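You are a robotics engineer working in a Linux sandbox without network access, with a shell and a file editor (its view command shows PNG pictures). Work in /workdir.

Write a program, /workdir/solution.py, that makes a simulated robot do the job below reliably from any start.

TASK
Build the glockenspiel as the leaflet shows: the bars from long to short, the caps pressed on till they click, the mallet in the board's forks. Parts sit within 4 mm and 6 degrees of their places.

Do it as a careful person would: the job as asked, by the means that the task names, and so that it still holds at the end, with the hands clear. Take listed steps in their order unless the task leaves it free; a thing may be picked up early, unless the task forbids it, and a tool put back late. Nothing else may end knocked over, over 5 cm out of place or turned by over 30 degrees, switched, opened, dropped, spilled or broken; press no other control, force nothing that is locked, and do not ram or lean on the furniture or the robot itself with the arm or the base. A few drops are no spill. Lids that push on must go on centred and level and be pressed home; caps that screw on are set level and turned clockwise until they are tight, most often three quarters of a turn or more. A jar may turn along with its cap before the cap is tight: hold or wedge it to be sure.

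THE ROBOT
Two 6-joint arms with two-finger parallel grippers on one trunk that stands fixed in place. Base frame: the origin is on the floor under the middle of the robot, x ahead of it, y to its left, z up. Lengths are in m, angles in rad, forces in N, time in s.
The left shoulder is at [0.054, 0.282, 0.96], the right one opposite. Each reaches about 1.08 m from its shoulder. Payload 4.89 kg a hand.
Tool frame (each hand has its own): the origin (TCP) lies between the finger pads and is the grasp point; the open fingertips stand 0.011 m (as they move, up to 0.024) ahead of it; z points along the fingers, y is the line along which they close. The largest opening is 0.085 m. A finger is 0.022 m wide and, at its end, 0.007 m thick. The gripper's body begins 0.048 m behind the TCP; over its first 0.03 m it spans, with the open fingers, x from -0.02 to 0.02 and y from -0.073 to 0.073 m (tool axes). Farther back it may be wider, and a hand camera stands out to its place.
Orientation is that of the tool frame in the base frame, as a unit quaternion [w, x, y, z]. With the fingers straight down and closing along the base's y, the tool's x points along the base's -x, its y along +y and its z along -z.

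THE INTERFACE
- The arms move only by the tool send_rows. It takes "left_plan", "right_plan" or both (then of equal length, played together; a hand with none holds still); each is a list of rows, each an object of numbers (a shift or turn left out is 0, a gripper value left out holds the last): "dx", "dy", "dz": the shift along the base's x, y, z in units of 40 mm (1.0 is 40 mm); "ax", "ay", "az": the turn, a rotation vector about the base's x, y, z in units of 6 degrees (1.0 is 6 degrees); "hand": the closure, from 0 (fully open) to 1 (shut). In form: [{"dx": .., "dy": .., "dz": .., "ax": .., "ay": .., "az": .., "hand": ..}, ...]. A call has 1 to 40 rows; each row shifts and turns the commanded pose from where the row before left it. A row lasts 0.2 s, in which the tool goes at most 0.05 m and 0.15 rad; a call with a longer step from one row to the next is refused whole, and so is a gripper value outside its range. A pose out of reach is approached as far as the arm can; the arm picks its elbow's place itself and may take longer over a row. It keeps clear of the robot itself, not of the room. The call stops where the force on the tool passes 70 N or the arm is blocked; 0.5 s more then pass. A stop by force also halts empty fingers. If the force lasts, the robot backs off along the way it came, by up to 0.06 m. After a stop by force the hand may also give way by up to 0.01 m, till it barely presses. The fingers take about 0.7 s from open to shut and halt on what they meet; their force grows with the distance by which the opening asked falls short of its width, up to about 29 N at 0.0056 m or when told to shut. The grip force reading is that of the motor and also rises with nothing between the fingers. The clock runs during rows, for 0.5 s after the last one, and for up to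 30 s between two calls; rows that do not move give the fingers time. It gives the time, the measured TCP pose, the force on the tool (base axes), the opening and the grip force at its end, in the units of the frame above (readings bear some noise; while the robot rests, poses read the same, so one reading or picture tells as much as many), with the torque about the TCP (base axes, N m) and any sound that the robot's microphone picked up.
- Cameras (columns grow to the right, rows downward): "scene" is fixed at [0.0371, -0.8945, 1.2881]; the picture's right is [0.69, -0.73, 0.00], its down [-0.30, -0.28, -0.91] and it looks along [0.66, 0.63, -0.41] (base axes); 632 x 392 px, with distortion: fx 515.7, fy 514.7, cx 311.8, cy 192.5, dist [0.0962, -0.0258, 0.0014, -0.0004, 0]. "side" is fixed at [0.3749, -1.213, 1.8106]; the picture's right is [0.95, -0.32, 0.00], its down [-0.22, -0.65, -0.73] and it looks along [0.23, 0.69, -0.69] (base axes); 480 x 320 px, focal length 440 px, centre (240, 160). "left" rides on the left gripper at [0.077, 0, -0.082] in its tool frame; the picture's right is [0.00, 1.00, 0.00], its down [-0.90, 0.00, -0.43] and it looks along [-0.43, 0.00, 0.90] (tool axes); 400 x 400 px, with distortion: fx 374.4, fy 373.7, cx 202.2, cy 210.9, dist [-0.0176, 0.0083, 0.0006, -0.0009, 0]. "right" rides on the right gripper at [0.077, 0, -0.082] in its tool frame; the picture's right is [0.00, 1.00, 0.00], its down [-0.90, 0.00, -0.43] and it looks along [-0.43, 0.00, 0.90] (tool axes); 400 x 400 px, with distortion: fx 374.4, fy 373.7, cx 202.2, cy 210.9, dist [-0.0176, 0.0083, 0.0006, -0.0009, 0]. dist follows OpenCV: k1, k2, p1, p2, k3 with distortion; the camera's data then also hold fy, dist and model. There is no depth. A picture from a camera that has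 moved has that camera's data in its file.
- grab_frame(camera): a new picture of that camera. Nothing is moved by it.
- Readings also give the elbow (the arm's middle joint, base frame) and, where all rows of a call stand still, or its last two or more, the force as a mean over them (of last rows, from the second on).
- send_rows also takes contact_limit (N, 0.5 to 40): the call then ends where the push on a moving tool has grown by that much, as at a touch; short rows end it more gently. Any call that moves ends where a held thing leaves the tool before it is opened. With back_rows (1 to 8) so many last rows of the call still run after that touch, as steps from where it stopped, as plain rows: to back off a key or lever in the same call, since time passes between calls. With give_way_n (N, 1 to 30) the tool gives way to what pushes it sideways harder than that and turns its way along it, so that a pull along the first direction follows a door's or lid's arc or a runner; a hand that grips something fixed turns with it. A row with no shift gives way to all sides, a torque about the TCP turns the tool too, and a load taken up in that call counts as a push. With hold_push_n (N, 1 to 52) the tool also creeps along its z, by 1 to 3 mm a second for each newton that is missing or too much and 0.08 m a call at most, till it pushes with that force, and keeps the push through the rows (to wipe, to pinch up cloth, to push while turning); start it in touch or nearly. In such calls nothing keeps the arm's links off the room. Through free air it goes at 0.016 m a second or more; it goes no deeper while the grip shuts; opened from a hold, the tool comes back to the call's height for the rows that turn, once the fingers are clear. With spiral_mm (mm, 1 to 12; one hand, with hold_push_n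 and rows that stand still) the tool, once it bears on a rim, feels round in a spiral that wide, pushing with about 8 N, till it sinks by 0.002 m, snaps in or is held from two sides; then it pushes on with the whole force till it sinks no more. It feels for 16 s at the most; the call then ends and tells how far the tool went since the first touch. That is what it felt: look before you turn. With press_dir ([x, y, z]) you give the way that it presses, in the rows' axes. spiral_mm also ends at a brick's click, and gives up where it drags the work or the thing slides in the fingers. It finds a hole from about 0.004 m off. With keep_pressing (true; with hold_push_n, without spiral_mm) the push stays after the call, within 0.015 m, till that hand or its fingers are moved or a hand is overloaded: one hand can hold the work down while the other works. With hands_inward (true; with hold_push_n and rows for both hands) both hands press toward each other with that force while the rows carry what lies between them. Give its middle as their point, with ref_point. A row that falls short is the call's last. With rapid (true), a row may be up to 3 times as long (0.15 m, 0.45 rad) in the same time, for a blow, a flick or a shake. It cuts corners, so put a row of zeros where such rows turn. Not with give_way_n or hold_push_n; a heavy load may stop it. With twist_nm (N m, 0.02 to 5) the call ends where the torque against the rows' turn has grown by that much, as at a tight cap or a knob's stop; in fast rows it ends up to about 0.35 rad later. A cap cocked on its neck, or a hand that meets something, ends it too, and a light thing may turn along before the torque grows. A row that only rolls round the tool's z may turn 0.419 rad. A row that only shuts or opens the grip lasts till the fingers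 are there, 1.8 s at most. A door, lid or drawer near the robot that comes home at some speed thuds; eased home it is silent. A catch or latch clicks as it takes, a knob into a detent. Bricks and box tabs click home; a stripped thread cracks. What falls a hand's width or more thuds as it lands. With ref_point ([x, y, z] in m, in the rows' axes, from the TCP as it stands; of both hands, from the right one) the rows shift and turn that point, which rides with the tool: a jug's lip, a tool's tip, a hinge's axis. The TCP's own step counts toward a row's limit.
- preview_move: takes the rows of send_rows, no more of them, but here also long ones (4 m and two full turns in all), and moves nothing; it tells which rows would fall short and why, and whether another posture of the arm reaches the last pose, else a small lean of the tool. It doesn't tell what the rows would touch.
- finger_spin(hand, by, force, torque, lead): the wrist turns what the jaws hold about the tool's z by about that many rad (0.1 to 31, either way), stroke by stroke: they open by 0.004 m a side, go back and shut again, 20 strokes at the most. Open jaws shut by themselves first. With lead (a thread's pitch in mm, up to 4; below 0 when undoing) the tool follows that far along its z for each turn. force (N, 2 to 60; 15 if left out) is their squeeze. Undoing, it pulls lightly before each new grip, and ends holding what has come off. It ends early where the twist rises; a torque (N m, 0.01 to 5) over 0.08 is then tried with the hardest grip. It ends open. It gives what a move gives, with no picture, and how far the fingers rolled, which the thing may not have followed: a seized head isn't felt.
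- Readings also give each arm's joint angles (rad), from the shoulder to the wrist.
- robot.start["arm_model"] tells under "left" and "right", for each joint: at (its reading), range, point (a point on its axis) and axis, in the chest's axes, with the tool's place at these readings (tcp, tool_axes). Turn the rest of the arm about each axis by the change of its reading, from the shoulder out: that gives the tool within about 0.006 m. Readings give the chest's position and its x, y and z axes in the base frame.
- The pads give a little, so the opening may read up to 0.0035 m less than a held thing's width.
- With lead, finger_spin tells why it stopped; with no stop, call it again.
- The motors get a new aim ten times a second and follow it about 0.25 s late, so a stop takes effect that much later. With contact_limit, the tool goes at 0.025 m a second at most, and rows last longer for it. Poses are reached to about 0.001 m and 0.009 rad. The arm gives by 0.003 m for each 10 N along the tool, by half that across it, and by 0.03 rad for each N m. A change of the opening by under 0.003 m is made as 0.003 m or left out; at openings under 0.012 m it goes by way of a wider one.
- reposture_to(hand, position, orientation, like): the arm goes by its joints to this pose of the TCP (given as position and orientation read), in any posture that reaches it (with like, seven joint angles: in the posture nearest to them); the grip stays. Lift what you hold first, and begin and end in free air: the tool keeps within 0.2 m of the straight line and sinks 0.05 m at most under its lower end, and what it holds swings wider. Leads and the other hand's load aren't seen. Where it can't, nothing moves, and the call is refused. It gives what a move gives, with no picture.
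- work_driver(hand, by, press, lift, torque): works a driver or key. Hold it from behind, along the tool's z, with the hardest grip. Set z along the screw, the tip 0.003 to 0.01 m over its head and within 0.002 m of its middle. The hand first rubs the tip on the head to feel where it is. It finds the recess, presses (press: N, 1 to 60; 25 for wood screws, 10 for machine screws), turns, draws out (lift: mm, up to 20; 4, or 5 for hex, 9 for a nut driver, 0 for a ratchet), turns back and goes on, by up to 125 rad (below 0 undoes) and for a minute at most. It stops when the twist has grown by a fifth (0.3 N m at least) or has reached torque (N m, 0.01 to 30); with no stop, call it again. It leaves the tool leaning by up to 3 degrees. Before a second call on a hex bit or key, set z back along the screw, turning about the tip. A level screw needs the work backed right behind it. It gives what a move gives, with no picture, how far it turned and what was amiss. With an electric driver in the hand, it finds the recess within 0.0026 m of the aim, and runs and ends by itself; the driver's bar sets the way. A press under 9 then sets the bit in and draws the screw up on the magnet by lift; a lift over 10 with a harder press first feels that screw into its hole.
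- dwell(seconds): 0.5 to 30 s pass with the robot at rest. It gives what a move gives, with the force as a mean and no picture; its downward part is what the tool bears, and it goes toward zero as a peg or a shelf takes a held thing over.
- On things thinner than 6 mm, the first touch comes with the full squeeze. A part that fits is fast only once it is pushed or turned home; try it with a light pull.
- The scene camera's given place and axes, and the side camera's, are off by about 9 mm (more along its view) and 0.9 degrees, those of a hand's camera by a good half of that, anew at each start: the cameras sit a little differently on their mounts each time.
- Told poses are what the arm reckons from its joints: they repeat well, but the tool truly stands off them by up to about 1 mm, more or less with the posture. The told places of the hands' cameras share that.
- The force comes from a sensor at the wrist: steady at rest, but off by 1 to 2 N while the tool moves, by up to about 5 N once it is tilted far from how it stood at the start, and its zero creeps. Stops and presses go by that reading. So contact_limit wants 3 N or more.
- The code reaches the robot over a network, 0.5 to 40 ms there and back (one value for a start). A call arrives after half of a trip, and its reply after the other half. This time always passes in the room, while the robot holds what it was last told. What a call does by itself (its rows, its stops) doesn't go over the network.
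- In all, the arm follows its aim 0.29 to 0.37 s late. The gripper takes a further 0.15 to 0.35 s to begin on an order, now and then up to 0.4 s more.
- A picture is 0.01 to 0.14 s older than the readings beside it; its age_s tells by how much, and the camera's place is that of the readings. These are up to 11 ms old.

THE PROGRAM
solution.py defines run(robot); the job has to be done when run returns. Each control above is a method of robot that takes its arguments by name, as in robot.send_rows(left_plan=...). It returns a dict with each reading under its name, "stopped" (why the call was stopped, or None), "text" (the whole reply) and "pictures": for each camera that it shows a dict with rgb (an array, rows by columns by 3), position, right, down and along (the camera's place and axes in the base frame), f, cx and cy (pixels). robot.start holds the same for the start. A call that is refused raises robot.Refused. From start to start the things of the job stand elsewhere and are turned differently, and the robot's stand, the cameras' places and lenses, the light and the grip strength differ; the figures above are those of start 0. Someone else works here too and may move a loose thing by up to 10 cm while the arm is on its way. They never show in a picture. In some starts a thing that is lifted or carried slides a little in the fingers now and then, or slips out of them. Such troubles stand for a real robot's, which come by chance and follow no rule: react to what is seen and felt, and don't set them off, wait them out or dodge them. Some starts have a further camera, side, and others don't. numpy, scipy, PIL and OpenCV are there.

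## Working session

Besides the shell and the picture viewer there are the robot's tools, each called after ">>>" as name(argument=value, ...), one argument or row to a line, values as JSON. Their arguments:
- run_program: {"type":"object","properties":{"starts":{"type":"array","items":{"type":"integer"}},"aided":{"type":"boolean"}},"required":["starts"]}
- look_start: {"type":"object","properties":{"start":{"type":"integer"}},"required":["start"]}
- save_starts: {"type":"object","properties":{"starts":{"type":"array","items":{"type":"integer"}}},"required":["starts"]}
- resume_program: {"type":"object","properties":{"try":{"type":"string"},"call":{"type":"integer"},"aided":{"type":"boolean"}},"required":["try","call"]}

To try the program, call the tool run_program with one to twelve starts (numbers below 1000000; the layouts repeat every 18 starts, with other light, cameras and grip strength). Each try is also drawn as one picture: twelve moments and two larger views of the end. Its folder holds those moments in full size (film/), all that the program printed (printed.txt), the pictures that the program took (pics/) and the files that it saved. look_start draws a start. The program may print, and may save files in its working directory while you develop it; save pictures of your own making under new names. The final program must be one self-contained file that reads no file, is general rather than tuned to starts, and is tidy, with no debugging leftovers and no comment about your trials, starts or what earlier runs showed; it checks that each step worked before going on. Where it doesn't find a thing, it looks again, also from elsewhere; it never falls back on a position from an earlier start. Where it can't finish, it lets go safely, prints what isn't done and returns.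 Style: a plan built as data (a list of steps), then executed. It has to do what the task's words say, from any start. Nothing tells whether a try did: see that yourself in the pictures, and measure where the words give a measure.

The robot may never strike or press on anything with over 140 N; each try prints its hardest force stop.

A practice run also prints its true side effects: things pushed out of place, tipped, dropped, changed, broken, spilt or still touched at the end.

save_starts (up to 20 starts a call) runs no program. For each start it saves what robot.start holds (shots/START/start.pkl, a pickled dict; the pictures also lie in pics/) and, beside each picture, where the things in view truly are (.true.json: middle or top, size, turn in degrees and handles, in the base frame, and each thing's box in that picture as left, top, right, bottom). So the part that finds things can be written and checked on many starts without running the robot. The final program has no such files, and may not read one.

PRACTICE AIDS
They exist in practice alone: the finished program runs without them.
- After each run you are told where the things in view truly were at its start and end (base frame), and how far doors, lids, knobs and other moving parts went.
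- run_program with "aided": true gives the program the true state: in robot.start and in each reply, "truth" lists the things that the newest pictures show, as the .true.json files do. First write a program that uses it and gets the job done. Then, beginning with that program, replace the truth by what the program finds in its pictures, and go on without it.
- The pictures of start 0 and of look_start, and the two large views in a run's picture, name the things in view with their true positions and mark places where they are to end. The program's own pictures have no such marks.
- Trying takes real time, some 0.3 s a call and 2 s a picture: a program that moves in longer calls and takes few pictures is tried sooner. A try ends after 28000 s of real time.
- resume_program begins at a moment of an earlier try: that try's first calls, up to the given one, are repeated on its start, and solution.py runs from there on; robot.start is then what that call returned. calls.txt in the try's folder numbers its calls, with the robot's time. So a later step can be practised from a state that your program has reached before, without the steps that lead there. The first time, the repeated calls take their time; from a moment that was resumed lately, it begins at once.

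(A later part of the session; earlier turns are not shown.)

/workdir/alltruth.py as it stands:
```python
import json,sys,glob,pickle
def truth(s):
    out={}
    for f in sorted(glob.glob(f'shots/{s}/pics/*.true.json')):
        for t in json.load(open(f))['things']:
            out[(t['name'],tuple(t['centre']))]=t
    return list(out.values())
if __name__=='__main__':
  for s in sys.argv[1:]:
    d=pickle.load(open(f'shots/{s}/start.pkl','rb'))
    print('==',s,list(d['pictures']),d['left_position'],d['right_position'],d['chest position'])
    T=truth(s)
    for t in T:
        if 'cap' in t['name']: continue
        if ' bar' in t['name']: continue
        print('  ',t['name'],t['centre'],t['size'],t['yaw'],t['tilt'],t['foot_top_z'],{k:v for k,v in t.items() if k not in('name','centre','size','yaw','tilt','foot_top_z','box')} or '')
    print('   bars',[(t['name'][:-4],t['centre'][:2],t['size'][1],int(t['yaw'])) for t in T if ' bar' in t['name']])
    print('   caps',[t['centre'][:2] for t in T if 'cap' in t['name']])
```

View /workdir/v/a.png

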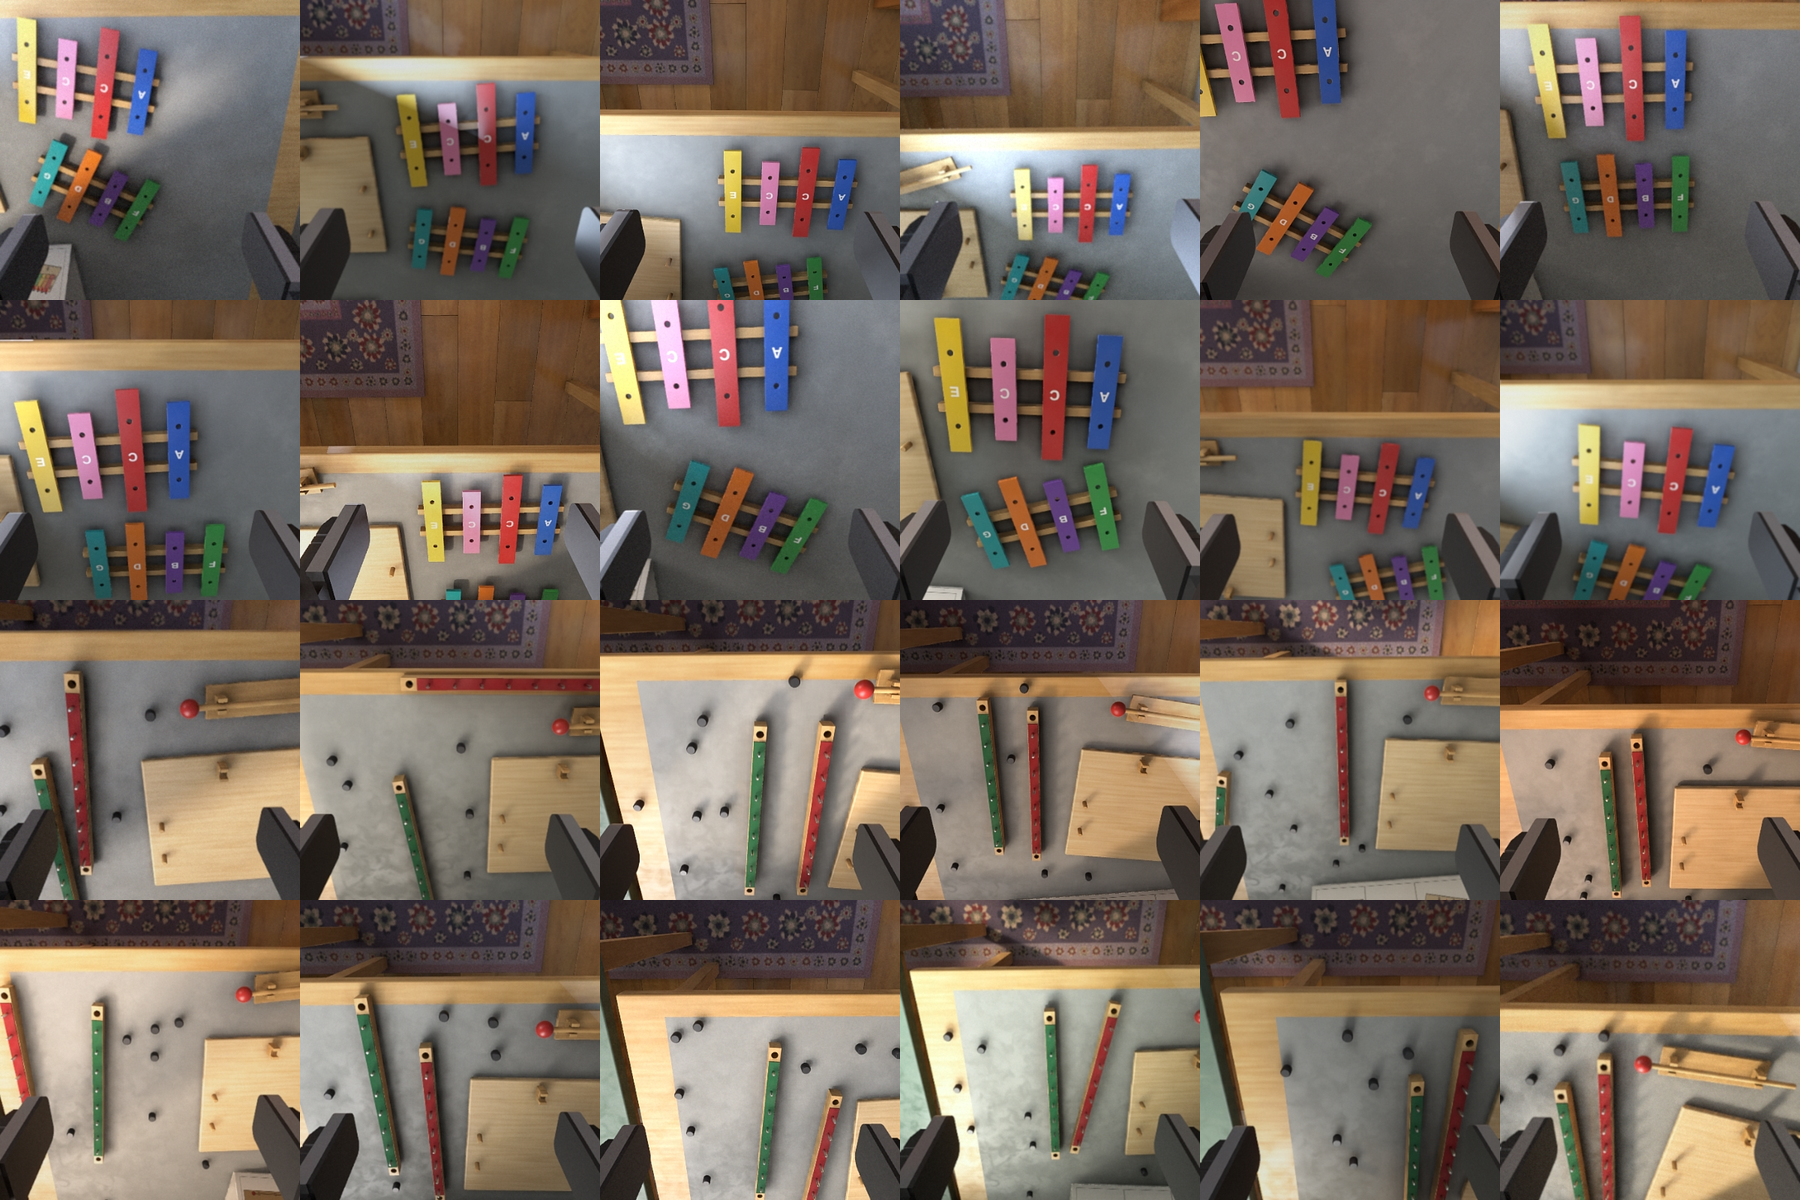

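```bash
mkdir -p /workdir/src; cd /workdir; cat > src/a_kit.py <<'E'
"""Build the glockenspiel: rails on the board, bars on the rails, caps on the pins, mallet in the forks.

Parts are found in the hand cameras' pictures by colour and then measured by fitting their known
outlines to the edges seen. Poses are 4 x 4 matrices in the base frame; lengths are in metres.
"""
from dataclasses import dataclass, field
from functools import cached_property
from itertools import product

import cv2
import numpy as np
from scipy.spatial.transform import Rotation

MM = 0.001
DEG = np.pi / 180
UP = np.array([0.0, 0.0, 1.0])


# ---------------------------------------------------------------- poses

def pose(place=(0, 0, 0), turn=(0, 0, 0)):
    """The pose with this position and rotation vector."""
    matrix = np.eye(4)
    matrix[:3, :3] = Rotation.from_rotvec(turn).as_matrix()
    matrix[:3, 3] = place
    return matrix


def level(place, yaw=0.0):
    return pose(place, (0, 0, yaw))


def inverse(matrix):
    return np.linalg.inv(matrix)


def apply(matrix, points):
    return np.asarray(points, float) @ matrix[:3, :3].T + matrix[:3, 3]


def shifted(matrix, shift):
    return pose(shift) @ matrix


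def raised(matrix, height):
    return shifted(matrix, height * UP)


def turn_of(matrix):
    return Rotation.from_matrix(matrix[:3, :3]).as_rotvec()


def yaw_of(matrix):
    return np.arctan2(matrix[1, 0], matrix[0, 0])


def tilt_of(matrix):
    return np.arccos(np.clip(matrix[2, 2], -1, 1))


def heading(yaw):
    return np.array([np.cos(yaw), np.sin(yaw), 0.0])


def unit(vectors):
    return vectors / np.maximum(np.linalg.norm(vectors, axis=-1, keepdims=True), 1e-12)


def apart(a, b):
    """Distance between two places, seen from above."""
    return np.linalg.norm((np.asarray(a) - b)[..., :2], axis=-1)


def corners(box):
    return np.array(list(product(*box)))


# ---------------------------------------------------------------- outlines
# An outline gives, for an eye in the part's frame: points on the part's visible edges, the edges'
# directions, the outward directions, and the cue by which such an edge is told in a picture.

EDGE_STEP = 2 * MM


def line(a, b, outward, cue):
    a, b = np.array(a, float), np.array(b, float)
    count = max(2, round(np.linalg.norm(b - a) / EDGE_STEP))
    points = a + (np.arange(count)[:, None] + 0.5) / count * (b - a)
    return points, np.tile(unit(b - a), (count, 1)), np.tile(outward, (count, 1)), cue


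def arc(centre, radius, cue, middle=0.0, span=2 * np.pi, axes=((1, 0, 0), (0, 1, 0))):
    count = max(4, round(span * 2.5), round(span * radius / EDGE_STEP))
    angle = middle + ((np.arange(count) + 0.5) / count - 0.5) * span
    outward = np.c_[np.cos(angle), np.sin(angle)] @ axes
    return centre + radius * outward, np.c_[-np.sin(angle), np.cos(angle)] @ axes, outward, cue


@dataclass
class Slab:
    """A flat box: of each side the lower edge stands out if that side is seen, else the upper one."""
    length: float
    width: float
    bottom: float
    top: float
    cue: str

    def edges(self, eye):
        half = np.array([self.length, self.width, 0]) / 2
        for axis, sign in product((0, 1), (-1, 1)):
            outward, along = sign * np.eye(3)[axis], np.eye(3)[1 - axis] * (half - MM)
            middle = outward * half + UP * (self.bottom if sign * eye[axis] > half[axis] else self.top)
            yield line(middle - along, middle + along, outward, self.cue)


@dataclass
class Hole:
    centre: tuple
    radius: float

    def edges(self, eye):
        yield arc(np.array(self.centre), self.radius, "dark")


@dataclass
class Rod:
    """The two flanks of a round rod."""
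    a: tuple
    b: tuple
    radius: float
    cue: str

    def edges(self, eye):
        a, b = np.array(self.a), np.array(self.b)
        side = unit(np.cross(b - a, eye - a))
        for outward in (side, -side):
            yield line(a + self.radius * outward, b + self.radius * outward, outward, self.cue)


@dataclass
class Drum:
    """An upright cylinder with chamfered ends: flanks, near foot and far rim."""
    radius: float
    height: float
    chamfer: float

    def edges(self, eye):
        near = np.arctan2(eye[1], eye[0])
        low, high = UP * self.chamfer, UP * (self.height - self.chamfer)
        yield from Rod(low, high, self.radius, "dark").edges(eye)
        yield arc(low, self.radius, "dark", near, np.pi)
        yield arc(high, self.radius, "any", near + np.pi, np.pi)


@dataclass
class Ball:
    centre: tuple
    radius: float
    cue: str

    def edges(self, eye):
        sight = unit(eye - self.centre)
        first = unit(np.cross(sight, (0.6, 0.8, 0)))
        yield arc(np.array(self.centre), self.radius, self.cue, axes=(first, np.cross(sight, first)))


@dataclass
class Wire:
    """A single fixed edge."""
    a: tuple
    b: tuple
    outward: tuple
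    cue: str

    def edges(self, eye):
        yield line(self.a, self.b, np.array(self.outward, float), self.cue)
E
cat > src/c_vision.py <<'E'


# ---------------------------------------------------------------- pictures

# Hue (degrees), its half range, and the saturations over which a pixel comes to count as that colour.
COLOURS = {
    "red": (-2, 13, 0.25, 0.45), "orange": (22, 9, 0.45, 0.62), "yellow": (54, 13, 0.12, 0.28),
    "green": (130, 28, 0.18, 0.32), "teal": (180, 18, 0.2, 0.38), "blue": (222, 16, 0.28, 0.45),
    "purple": (273, 18, 0.18, 0.32), "pink": (320, 27, 0.07, 0.17), "wood": (36, 19, 0.12, 0.27),
}


def ramp(values, low, high):
    return np.clip((values - low) / (high - low), 0, 1)


def grey_balance(pictures):
    """Channel gains that make the greyish parts of these pictures grey."""
    pixels = np.vstack([picture["rgb"][::3, ::3].reshape(-1, 3) for picture in pictures]).astype(np.float32)
    pixels = pixels[(pixels.min(1) > 50) & (pixels.max(1) < 245)]
    gains = np.ones(3, np.float32)
    for limit in (0.25, 0.15, 0.1):
        scaled = pixels * gains
        grey = pixels[np.ptp(scaled, axis=1) < limit * scaled.max(1)]
        if len(grey):
            middle = np.median(grey / grey.mean(1, keepdims=True), axis=0)
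            gains = 1 / middle
    return gains


@dataclass
class Camera:
    """What is learnt about a camera: its true pose relative to the told one, and its colour cast."""
    offset: np.ndarray = field(default_factory=pose)
    gains: np.ndarray = field(default_factory=lambda: np.ones(3, np.float32))


class View:
    """A picture, with the pose and opening of the hand that took it, if any."""

    def __init__(self, picture, camera, tool=None, opening=None):
        self.picture, self.camera, self.tool, self.opening = picture, camera, tool, opening
        self.told = told_pose(picture)
        self.rgb = picture["rgb"].astype(np.float32) / 255 * camera.gains
        self.focal = np.array([picture["f"], picture.get("fy", picture["f"])])
        self.middle = np.array([picture["cx"], picture["cy"]])
        self.dist = picture.get("dist", np.zeros(5))
        self.cues = {}

    @property
    def pose(self):
        return self.told @ self.camera.offset

    @property
    def eye(self):
        return self.pose[:3, 3]

    def project(self, points):
        """Pixels of points in the base frame; far outside the picture for those not ahead of the lens."""
        local = apply(inverse(self.pose), points)
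        flat = np.clip(local[..., :2] / np.maximum(local[..., 2:], 1e-4), -1.2, 1.2)
        x, y = flat[..., 0], flat[..., 1]
        k1, k2, p1, p2, k3 = self.dist
        r2 = x * x + y * y
        radial = 1 + r2 * (k1 + r2 * (k2 + r2 * k3))
        bent = np.stack([x * radial + 2 * p1 * x * y + p2 * (r2 + 2 * x * x),
                         y * radial + p1 * (r2 + 2 * y * y) + 2 * p2 * x * y], -1)
        return bent * self.focal + self.middle

    def cover(self, boxes):
        """Mask of the pixels behind these (pose, box) pairs."""
        mask = np.zeros(self.rgb.shape[:2], np.uint8)
        for frame, box in boxes:
            hull = cv2.convexHull(np.int32(self.project(apply(frame, corners(box))).round()))
            cv2.fillConvexPoly(mask, hull, 1)
        return mask

    def free(self, hiders=()):
        """Mask of the pixels that neither the fingers nor the given (pose, box) pairs hide."""
        fingers = [] if self.tool is None else [(self.tool, box) for box in finger_boxes(self.opening)]
        hidden = cv2.dilate(self.cover(fingers + list(hiders)), np.ones((5, 5), np.uint8))
        return (1 - hidden).astype(np.float32)

    @cached_property
    def hsv(self):
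        return cv2.split(cv2.cvtColor(cv2.GaussianBlur(self.rgb, (0, 0), 0.7), cv2.COLOR_RGB2HSV))

    def cue(self, name):
        """An image that is higher inside an edge of this kind than outside it."""
        if name not in self.cues:
            hue, saturation, value = self.hsv
            if name in COLOURS:
                middle, half, low, high = COLOURS[name]
                off = np.abs((hue - middle + 180) % 360 - 180)
                image = ramp(half - off, -4, 4) * ramp(saturation, low, high) * ramp(value, 0.04, 0.1)
            elif name == "warm":
                red, _, blue = cv2.split(cv2.GaussianBlur(self.rgb, (0, 0), 0.7) + 0.02)
                image = 2.5 * np.log(red / blue)
            elif name == "steel":
                image = -2.5 * saturation
            else:
                image = -1.5 * np.log(value + 0.04)
            self.cues[name] = image.astype(np.float32)
        return self.cues[name]


def told_pose(picture):
    matrix = pose(picture["position"])
    matrix[:3, :3] = Rotation.from_matrix(np.array([picture[k] for k in ("right", "down", "along")]).T).as_matrix()
    return matrix


def sample(image, pixels):
    """The image's values at a two-dimensional array of pixels; 0 outside it."""
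    return cv2.remap(image, pixels.astype(np.float32), None, cv2.INTER_LINEAR)


# ---------------------------------------------------------------- fitting outlines to pictures

def find_edges(view, free, pixels, normals, cue, reach):
    """How far out along each normal the edge lies (pixels), whether one is there, and whether it could be seen."""
    steps = np.arange(-reach - 2, reach + 2.01, 0.5)
    track = pixels[:, None] + steps[None, :, None] * normals[:, None]
    sideways = normals[:, None, ::-1] * (1, -1)

    def profile(image):
        return sum(sample(image, track + k * sideways) for k in (-1, 0, 1)) / 3

    colour, level_, clear = profile(view.rgb), profile(view.cue(cue)), sample(free, track) > 0.99
    change = np.linalg.norm(colour[:, 2:] - colour[:, :-2], axis=2)
    strength = change[:, 3:-3]
    if cue == "any":
        drop = 8 * strength / (colour.mean(2)[:, 4:-4] + 0.1)
    else:
        drop = level_[:, 1:-7] - level_[:, 7:-1]
    steps = steps[4:-4]
    usable = clear[:, :-8] & clear[:, 8:]
    score = usable * np.clip(drop, 0, 1) * np.sqrt(strength) * np.exp(-0.5 * (steps / reach) ** 2)
    rows, best = np.arange(len(pixels)), score.argmax(1)
    around = np.arange(-2, 3)
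    weights = change[rows[:, None], best[:, None] + 3 + around] ** 3 + 1e-9
    offset = steps[best] + 0.5 * weights @ around / weights.sum(1)
    visible = usable[:, len(steps) // 2]
    return offset, visible & (drop[rows, best] > 0.25) & (score[rows, best] > 0), visible


@dataclass
class Sighting:
    """The edges of one outline that were found in one view."""
    points: np.ndarray
    normals: np.ndarray
    pixels: np.ndarray
    weights: np.ndarray
    visible: int

    def misses(self, view, frame):
        return np.sum((self.pixels - view.project(apply(frame, self.points))) * self.normals, axis=1)

    def slopes(self, view, frame):
        """How the outline moves across its edges with small moves of the part and of the camera."""
        places = apply(frame, self.points)
        at = view.project(places)
        slope = np.stack([np.sum((view.project(places + 1e-5 * axis) - at) * self.normals, axis=1)
                          for axis in np.eye(3)], axis=1) / 1e-5
        by_part, by_camera = slope @ frame[:3, :3], -slope @ view.pose[:3, :3]
        return (np.c_[by_part, np.cross(self.points, by_part)],
                np.c_[by_camera, np.cross(apply(inverse(view.pose), places), by_camera)])


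def sight(view, free, outline, frame, reach):
    eye = apply(inverse(frame), view.eye)
    by_cue = {}
    for shape in outline:
        for *edge, cue in shape.edges(eye):
            by_cue.setdefault(cue, []).append(edge)
    found, visible_count = [], 0
    for cue, edges in by_cue.items():
        points, directions, outwards = (np.vstack(column) for column in zip(*edges))
        pixels = view.project(apply(frame, points))
        along = view.project(apply(frame, points + 1e-4 * directions)) - pixels
        outward = view.project(apply(frame, points + 1e-4 * outwards)) - pixels
        normals = unit(along)[:, ::-1] * (1, -1)
        normals *= np.sign(np.sum(normals * outward, axis=1))[:, None]
        offset, there, visible = find_edges(view, free, pixels, normals, cue, reach)
        weights = np.minimum(1, np.linalg.norm(along, axis=1) * EDGE_STEP / 1e-4 / 5)
        found.append([column[there] for column in (points, normals, pixels + offset[:, None] * normals, weights)])
        visible_count += visible.sum()
    return Sighting(*(np.concatenate(column) for column in zip(*found)), visible_count)


def slack(xy, z, tilt, yaw):
    """How far a pose may be off (one standard deviation; mm and degrees, in its own frame)."""
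    return np.array([xy * MM, xy * MM, z * MM, tilt * DEG, tilt * DEG, yaw * DEG])


@dataclass
class Fit:
    """An outline whose pose is to be measured in some views, starting from a guess."""
    outline: list
    guess: np.ndarray
    slack: np.ndarray
    views: list
    hiders: tuple = ()
    pose: np.ndarray = None
    support: float = 0.0
    count: int = 0
    spread: np.ndarray = None

    def good(self, support=0.6, count=15):
        return self.support >= support and self.count >= count


def difference(guess, actual):
    between = inverse(guess) @ actual
    return np.r_[between[:3, 3], turn_of(between)]


CAMERA_SLACK = slack(5, 5, 0.6, 0.6)


def solve(fits, reaches=(8, 5, 3, 2), camera=None):
    """Fit the poses, and with them the camera's offset if a camera is given, by robust least squares."""
    size = 6 * len(fits) + 6
    masks = {}
    for fit in fits:
        fit.pose = fit.guess if fit.pose is None else fit.pose
    for reach in reaches:
        seen = []
        for index, fit in enumerate(fits):
            for view in fit.views:
                key = id(view), id(fit.hiders)
                if key not in masks or camera:
                    masks[key] = view.free(fit.hiders) if fit.hiders is not None else np.ones_like(view.rgb[..., 0])
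                seen.append((index, view, sight(view, masks[key], fit.outline, fit.pose, reach)))
        for scale in (reach, reach / 2, reach / 3):
            normal, pull = np.zeros((size, size)), np.zeros(size)
            priors = [(fit.slack, difference(fit.guess, fit.pose)) for fit in fits]
            priors.append((CAMERA_SLACK, difference(np.eye(4), camera.offset)) if camera else (np.full(6, 1e-9), 0))
            for index, (spread, off) in enumerate(priors):
                block = slice(6 * index, 6 * index + 6)
                normal[block, block] += np.diag(spread ** -2.0)
                pull[block] -= off / spread ** 2
            for index, view, sighting in seen:
                misses = sighting.misses(view, fits[index].pose)
                weights = sighting.weights / (1 + (misses / scale) ** 2) ** 2
                slopes = np.hstack(sighting.slopes(view, fits[index].pose))
                columns = np.r_[6 * index:6 * index + 6, size - 6:size]
                normal[np.ix_(columns, columns)] += slopes.T @ (slopes * weights[:, None])
                pull[columns] += slopes.T @ (weights * misses)
            covariance = np.linalg.inv(normal)
            steps = (covariance @ pull).reshape(-1, 2, 3)
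            for fit, step in zip(fits, steps):
                fit.pose = fit.pose @ pose(*step)
            if camera:
                camera.offset = camera.offset @ pose(*steps[-1])
    for index, fit in enumerate(fits):
        own = [(view, sighting) for i, view, sighting in seen if i == index]
        fit.count = sum(int(np.sum(np.abs(sighting.misses(view, fit.pose)) < 1.2)) for view, sighting in own)
        fit.support = fit.count / max(1, sum(sighting.visible for _, sighting in own))
        fit.spread = np.sqrt(np.diag(covariance))[6 * index:6 * index + 6]
    return fits


def measure(outline, guess, spread, views, hiders=(), reaches=(8, 5, 3, 2)):
    return solve([Fit(outline, guess, spread, views, hiders)], reaches)[0]
E
cat > src/b_parts.py <<'E'


# ---------------------------------------------------------------- the hand

FULL_OPENING = 85 * MM


def tip_reach(opening):
    """How far the fingertips stand ahead of the TCP."""
    return np.interp(opening / MM, (17, 25, 34, 42, 59, 85), (24.0, 23.7, 23.0, 22.0, 19.0, 11.0)) * MM


def finger_boxes(opening):
    """Boxes (x, y and z ranges in the tool frame) round the pads, their carriers and the links."""
    gap, tip = opening / 2 / MM, tip_reach(opening) / MM
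    one_side = [((-11, 11), (gap, gap + 7.5), (tip - 38, tip)),
                ((-8, 8), (gap + 7, gap + 15), (tip - 38, tip - 9)),
                ((-14, 14), (gap, gap + 20), (tip - 55, tip - 36)),
                ((-14, 14), (gap + 15, gap + 45), (tip - 70, tip - 42))]
    return [np.array([x, (sign * y[0], sign * y[1]), z]) * MM for x, y, z in one_side for sign in (-1, 1)]
E
cat > dev.py <<'E'
import glob,pickle,json,os,sys
import numpy as np,cv2
exec(compile(''.join(open(f).read() for f in sorted(glob.glob('/workdir/src/*.py'))),'joined','exec'))
MOUNT=np.eye(4); MOUNT[:3,:3]=Rotation.from_matrix(np.array([[0,1,0],[-0.903,0,-0.43],[-0.43,0,0.903]]).T).as_matrix(); MOUNT[:3,3]=[0.077,0,-0.082]
def mkview(d,cam,w=0.085): return View(d,cam,told_pose(d)@inverse(MOUNT),w)
def draw(view,items,sc=3,mask=False,reach=2,crop=None):
    im=cv2.resize(np.ascontiguousarray(view.picture['rgb']),None,fx=sc,fy=sc,interpolation=cv2.INTER_CUBIC)
    f=lambda p:tuple(int(round(x)) for x in np.clip((p+0.5)*sc-0.5,-5000,5000))
    fr=view.free()
    if mask:
        cs,_=cv2.findContours(cv2.resize((fr<0.5).astype(np.uint8),None,fx=sc,fy=sc,interpolation=cv2.INTER_NEAREST),cv2.RETR_LIST,cv2.CHAIN_APPROX_SIMPLE); cv2.drawContours(im,cs,-1,(0,255,255),1)
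    for ol,fp in items:
        eye=apply(inverse(fp),view.eye)
        for s in ol:
            for P,T,N,c in s.edges(eye):
                for a,b in zip(view.project(apply(fp,P-T*0.0005)),view.project(apply(fp,P+T*0.0005))): cv2.line(im,f(a),f(b),(0,255,0),1)
        if reach:
            for p in sight(view,fr,ol,fp,reach).pixels: cv2.circle(im,f(p),1,(255,0,255),-1)
    if crop is not None:
        x0,y0,x1,y1=[int(c*sc) for c in crop]; im=im[y0:y1,x0:x1]
    return im
def save(ims,cols,out='/workdir/v/a.png'):
    h=max(i.shape[0] for i in ims);w=max(i.shape[1] for i in ims)
    W=np.zeros((h*((len(ims)+cols-1)//cols),w*cols,3),np.uint8)
    for k,i in enumerate(ims): W[(k//cols)*h:(k//cols)*h+i.shape[0],(k%cols)*w:(k%cols)*w+i.shape[1]]=i
    cv2.imwrite(out,W[...,::-1])
def fmt(T): return '(%.1f %.1f %.1f | yaw %.2f tilt %.2f)'%(*(T[:3,3]*1000),np.degrees(yaw_of(T)),np.degrees(tilt_of(T)))
def fd(d): return '(%.2f %.2f %.2f | %.2f %.2f %.2f)'%(*(d[:3]*1000),*np.degrees(d[3:]))
E
cat > t1.py <<'E'
from dev import *
from alltruth import truth
S=pickle.load(open('model_shots.pkl','rb'))
T={t['name']:t for t in truth(0)}
cam=Camera(gains=grey_balance(S[:9])); print(cam.gains)
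V=[mkview(d,cam) for d in S[:9]]
def barol(c,L,W=0.025,r=0.003,hs=None): 
    hs=hs or 0.276*L
    return [Slab(L,W,0,0.005,c),Hole((hs,0,0.005),r),Hole((-hs,0,0.005),r)]
names='red orange yellow green teal blue purple pink'.split()
fits=[]
for i,c in enumerate(names):
    t=T[c+' bar']; L=0.1594-i*0.0067
    fits.append(Fit(barol(c,L),level(t['centre'][:2]+[0.732],np.radians(t['yaw']+90)),slack(3,3,0.1,2),V[:7] if t['centre'][0]<0.8 else V[7:]))
solve(fits,(16,12,8,5,3,2,2),cam)
print(fd(difference(np.eye(4),cam.offset)))
for f in fits: print(fmt(f.pose),round(f.support,2),f.count,fd(difference(f.guess,f.pose)))
for v in V:
    print([ '%.2f'%np.median(sight(v,v.free(),f.outline[:1],f.pose,2).misses(v,f.pose)) for f in fits if v in f.views],[ '%.2f'%np.median(sight(v,v.free(),f.outline[1:],f.pose,2).misses(v,f.pose)) for f in fits if v in f.views])
pickle.dump(cam.offset,open('cam0_left.pkl','wb'))
save([draw(V[i],[(f.outline,f.pose) for f in fits],2.3,True) for i in(1,6)],2)
E
time python3 t1.py
```

```text
[0.9903846 0.9912281 1.0204082]
(6.48 0.84 -5.82 | 0.14 -0.17 1.24)
(717.4 244.8 731.9 | yaw -9.07 tilt 0.03) 0.97 1460 (0.39 -0.15 -0.13 | 0.02 0.03 -1.07)
(970.4 206.0 731.3 | yaw -0.79 tilt 0.00) 0.99 406 (0.37 -0.03 -0.71 | 0.00 -0.00 -0.79)
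(699.9 135.7 731.4 | yaw -9.12 tilt 0.01) 0.76 1020 (-1.08 -0.49 -0.62 | 0.01 0.01 -1.12)
(971.5 316.2 732.1 | yaw -0.79 tilt 0.02) 1.0 380 (1.53 0.25 0.07 | 0.01 0.02 -0.79)
(969.8 150.6 730.8 | yaw -0.83 tilt 0.01) 0.97 361 (-0.16 -0.40 -1.16 | 0.01 -0.00 -0.83)
(726.1 299.1 732.2 | yaw -9.06 tilt 0.04) 1.0 1159 (1.03 0.28 0.17 | -0.01 0.03 -1.06)
(971.1 261.1 731.6 | yaw -0.80 tilt 0.01) 0.97 337 (1.05 0.10 -0.38 | 0.00 0.01 -0.80)
(708.6 190.3 731.6 | yaw -9.08 tilt 0.04) 0.91 1062 (-0.41 0.27 -0.35 | 0.02 0.04 -1.08)
['0.14', '-0.63', '-0.03', '0.20'] ['-0.10', '0.09', '-0.06', '-0.05']
['0.20', '0.42', '0.03', '0.28'] ['-0.09', '0.02', '-0.13', '-0.10']
['-0.08', '-0.12', '0.16', '-0.01'] ['0.12', '-0.16', '0.08', '-0.01']
['0.26', '-0.10', '0.01', '0.38'] ['-0.00', '0.15', '-0.10', '-0.10']
['-0.20', '-0.34', '-0.13', '0.06'] ['-0.07', '-0.24', '0.00', '-0.10']
['0.02', '-2.30', '-0.14', '0.07'] ['0.08', '0.11', '0.10', '0.08']
['-0.07', '-0.26', '-0.04', '0.17'] ['-0.07', '-0.02', '-0.07', '0.06']
['0.22', '0.03', '-0.07', '0.16'] ['-0.15', '-0.02', '0.01', '-0.10']
['0.03', '0.14', '-0.09', '-0.15'] ['-0.06', '0.03', '-0.12', '-0.08']
real	0m2.880s
user	0m2.443s
sys	0m0.357s
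```

View /workdir/v/a.png

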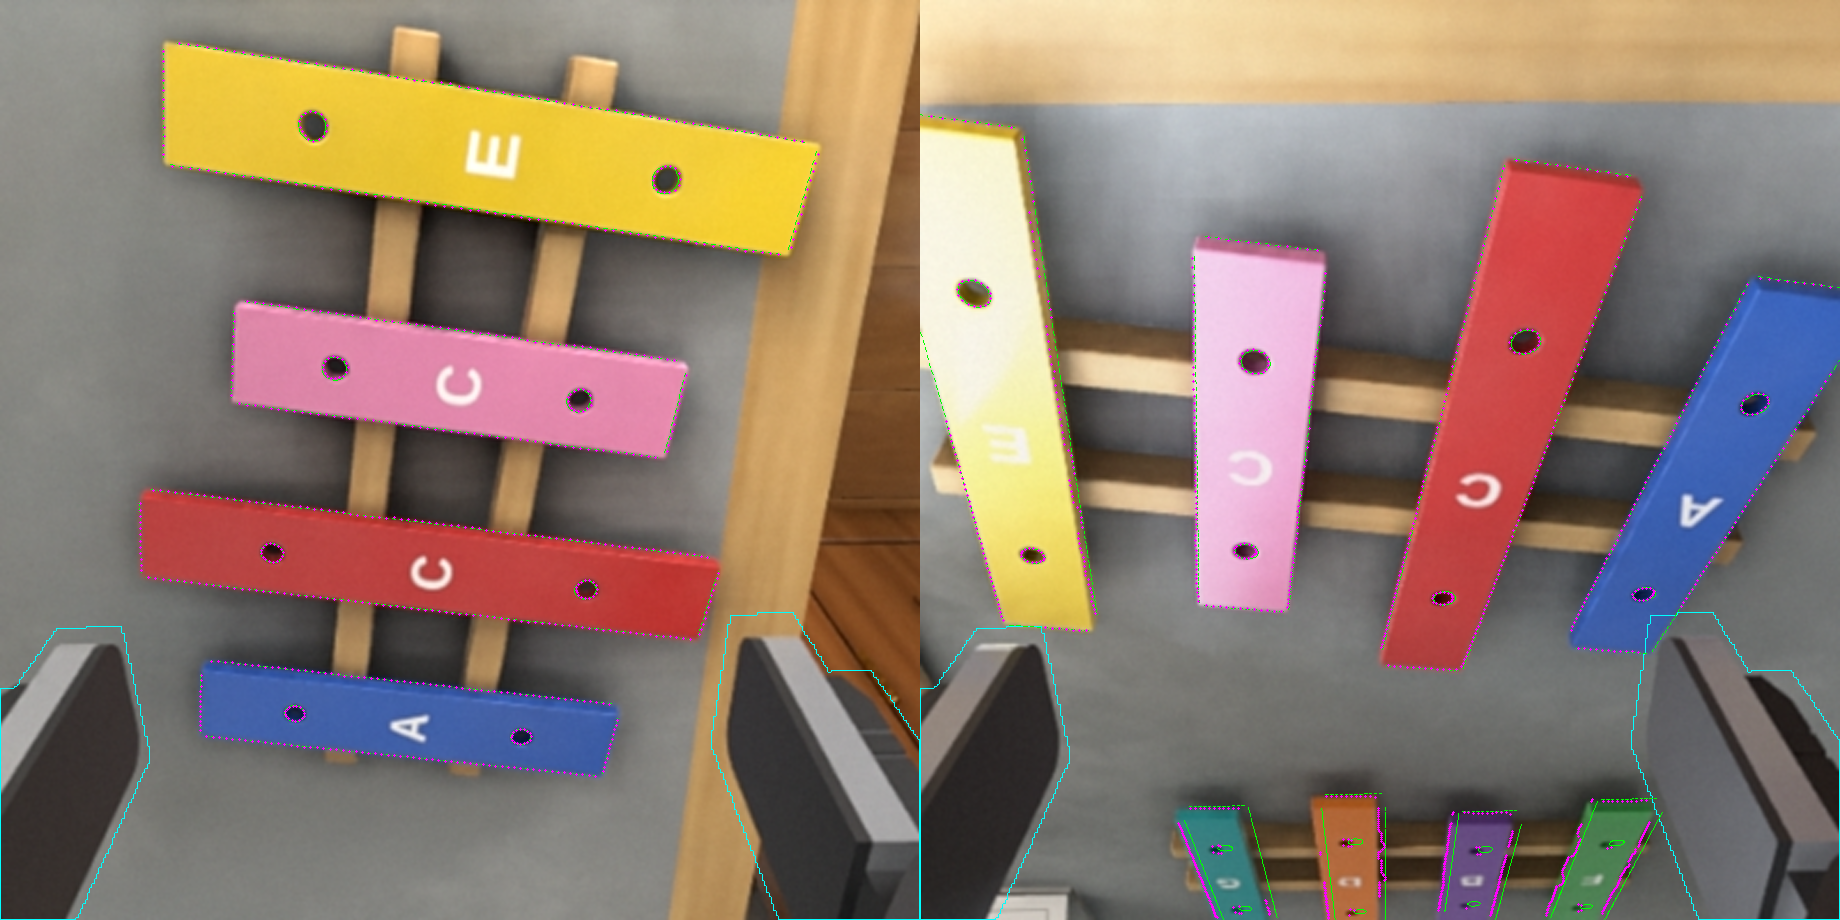

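```bash
cd /workdir; python3 - <<'E'
s=open('src/a_kit.py').read()
old=s[s.index('@dataclass\nclass Slab'):s.index('@dataclass\nclass Hole')]
new='''@dataclass
class Slab:
    """A flat box. Of a side in view the lower edge stands out, else the upper one.

    A side that shows as a strip narrower than `blur` (rad) is left out, as its two edges can't be told apart.
    """
    length: float
    width: float
    bottom: float
    top: float
    cue: str
    blur: float = 0.0

    def edges(self, eye):
        half = np.array([self.length, self.width, 0]) / 2
        for axis, sign in product((0, 1), (-1, 1)):
            outward, along = sign * np.eye(3)[axis], np.eye(3)[1 - axis] * (half - MM)
            beyond = sign * eye[axis] - half[axis]
            strip = (self.top - self.bottom) * beyond / (beyond ** 2 + eye[2] ** 2)
            if not 0.002 < strip < self.blur:
                middle = outward * half + UP * (self.bottom if beyond > 0 else self.top)
                yield line(middle - along, middle + along, outward, self.cue)


'''
open('src/a_kit.py','w').write(s.replace(old,new))
E
sed -i 's/Slab(L,W,0,0.005,c)/Slab(L,W,0,0.005,c,0.016)/; s/V\[:7\] if t\[.centre.\]\[0\]<0.8 else V\[7:\]/V/' t1.py; python3 t1.py
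cat > t2.py <<'E'
from dev import *
from alltruth import truth
S=pickle.load(open('model_shots.pkl','rb'))[9:]
T={t['name']:t for t in truth(0)}
cam=Camera(gains=grey_balance(S)); print(cam.gains)
V=[mkview(d,cam) for d in S]
def railol(c,top=0.020,ph=0.018,pr=0.002):
    return [Slab(0.254,0.016,top,top,c),Hole((0.1367,0,top-0.001),0.0045),Hole((-0.1367,0,top-0.001),0.0045)]
fits=[Fit([Slab(0.31,0.225,0,0.009,'warm')],level([0.827,-0.09,0.72],np.radians(-93)),slack(3,0.3,0.1,1),V[:10]),
 Fit(railol('red'),level([0.769,-0.329,0.72],np.radians(2)),slack(3,3,0.1,1),V[10:15]),
 Fit(railol('green'),level([0.881,-0.572,0.72],np.radians(-76)),slack(3,3,0.1,1),V[15:])]
for t in truth(0):
    if 'cap' in t['name']: fits.append(Fit([Drum(0.0065,0.013,0.0015)],level(t['centre'][:2]+[0.72]),slack(3,3,0.1,0.01),V[10:15]))
solve(fits,(16,12,8,8,5,3,2,2),cam)
print(fd(difference(np.eye(4),cam.offset)))
for f in fits: print(fmt(f.pose),round(f.support,2),f.count,fd(difference(f.guess,f.pose)))
pickle.dump((cam.offset,[f.pose for f in fits]),open('cam0_right.pkl','wb'))
save([draw(V[i],[(f.outline,f.pose) for f in fits],2.3) for i in(4,13)],2)
E
python3 t2.py
```

```text
[0.9903846 0.9912281 1.0204082]
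(5.39 0.81 -5.37 | 0.18 0.10 0.46)
(716.9 244.9 731.5 | yaw -8.25 tilt 0.01) 0.97 956 (-0.09 -0.13 -0.46 | 0.01 -0.01 -0.25)
(970.7 206.0 731.2 | yaw 0.00 tilt 0.01) 0.97 472 (0.74 0.03 -0.77 | 0.00 0.01 0.00)
(701.0 135.7 731.3 | yaw -8.31 tilt 0.00) 0.89 788 (0.06 -0.29 -0.66 | -0.00 0.00 -0.31)
(970.3 316.2 731.5 | yaw 0.00 tilt 0.02) 0.98 372 (0.35 0.21 -0.51 | 0.00 0.02 0.00)
(971.0 150.8 730.9 | yaw -0.02 tilt 0.00) 0.98 359 (0.99 -0.21 -1.10 | 0.00 0.00 -0.02)
(724.8 299.3 731.7 | yaw -8.27 tilt 0.02) 1.0 753 (-0.24 0.22 -0.30 | 0.01 0.01 -0.27)
(970.5 261.1 731.3 | yaw 0.03 tilt 0.01) 0.97 349 (0.54 0.14 -0.70 | -0.00 0.01 0.03)
(708.9 190.3 731.5 | yaw -8.24 tilt 0.03) 0.91 821 (-0.12 0.27 -0.45 | 0.02 0.02 -0.24)
['0.41', '0.12', '-0.53', '0.32', 'nan', '0.26', 'nan', '0.13'] ['-0.14', 'nan', '0.09', 'nan', 'nan', '-0.06', 'nan', '-0.06']
['0.22', 'nan', '0.38', 'nan', 'nan', '0.16', 'nan', '0.23'] ['-0.09', 'nan', '0.07', 'nan', 'nan', '-0.07', 'nan', '-0.01']
['-0.07', 'nan', '-0.21', 'nan', 'nan', '0.15', 'nan', '-0.16'] ['0.06', 'nan', '-0.18', 'nan', 'nan', '0.03', 'nan', '-0.08']
['0.07', 'nan', '0.05', 'nan', 'nan', '0.01', 'nan', '0.34'] ['-0.00', 'nan', '0.12', 'nan', 'nan', '-0.04', 'nan', '-0.08']
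['-0.03', 'nan', '0.16', 'nan', '-0.13', '0.14', 'nan', '-0.09'] ['-0.04', 'nan', '-0.20', 'nan', '0.04', '0.05', '0.06', '-0.09']
['0.12', 'nan', '-0.09', 'nan', 'nan', '0.05', 'nan', '-0.08'] ['0.15', 'nan', '0.13', 'nan', 'nan', '0.12', 'nan', '0.10']
['-0.54', '0.49', '0.88', '-0.68', '0.65', '-0.70', '-0.51', '0.17'] ['-0.12', '0.03', '-0.06', '0.22', '0.00', '-0.08', '0.12', '0.06']
['nan', '0.21', 'nan', '0.05', '0.06', 'nan', '0.17', 'nan'] ['nan', '-0.15', 'nan', '-0.07', '-0.03', 'nan', '-0.13', 'nan']
['nan', '-0.09', 'nan', '0.15', '-0.10', 'nan', '-0.14', 'nan'] ['nan', '-0.01', 'nan', '0.07', '-0.06', 'nan', '0.00', 'nan']
[0.9633699 0.9978071 1.0425532]
(2.88 -3.07 -8.27 | -0.16 -0.22 -0.61)
(827.3 -89.2 720.3 | yaw -93.43 tilt 0.29) 0.9 2533 (-0.77 0.28 0.32 | -0.20 -0.20 -0.43)
(769.0 -328.3 721.7 | yaw 2.20 tilt 0.04) 0.94 1072 (0.01 0.66 1.74 | 0.04 -0.00 0.20)
(880.5 -571.9 721.7 | yaw -76.51 tilt 0.02) 0.96 749 (-0.26 -0.48 1.67 | 0.01 -0.02 -0.51)
(676.8 -385.9 719.8 | yaw -0.00 tilt 0.00) 1.0 120 (-0.18 0.08 -0.21 | 0.00 -0.00 -0.00)
(758.3 -421.3 720.0 | yaw -0.00 tilt 0.00) 0.84 114 (0.30 -1.31 -0.01 | 0.00 0.00 -0.00)
(813.3 -366.7 720.4 | yaw 0.00 tilt 0.00) 0.99 119 (0.31 -0.71 0.41 | 0.00 -0.00 0.00)
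(723.2 -387.4 719.9 | yaw -0.00 tilt 0.00) 0.99 119 (0.16 -0.36 -0.10 | 0.00 0.00 -0.00)
numpy/_core/fromnumeric.py:3860: RuntimeWarning: Mean of empty slice.
  return _methods._mean(a, axis=axis, dtype=dtype,
numpy/_core/_methods.py:144: RuntimeWarning: invalid value encountered in scalar divide
  ret = ret.dtype.type(ret / rcount)
```

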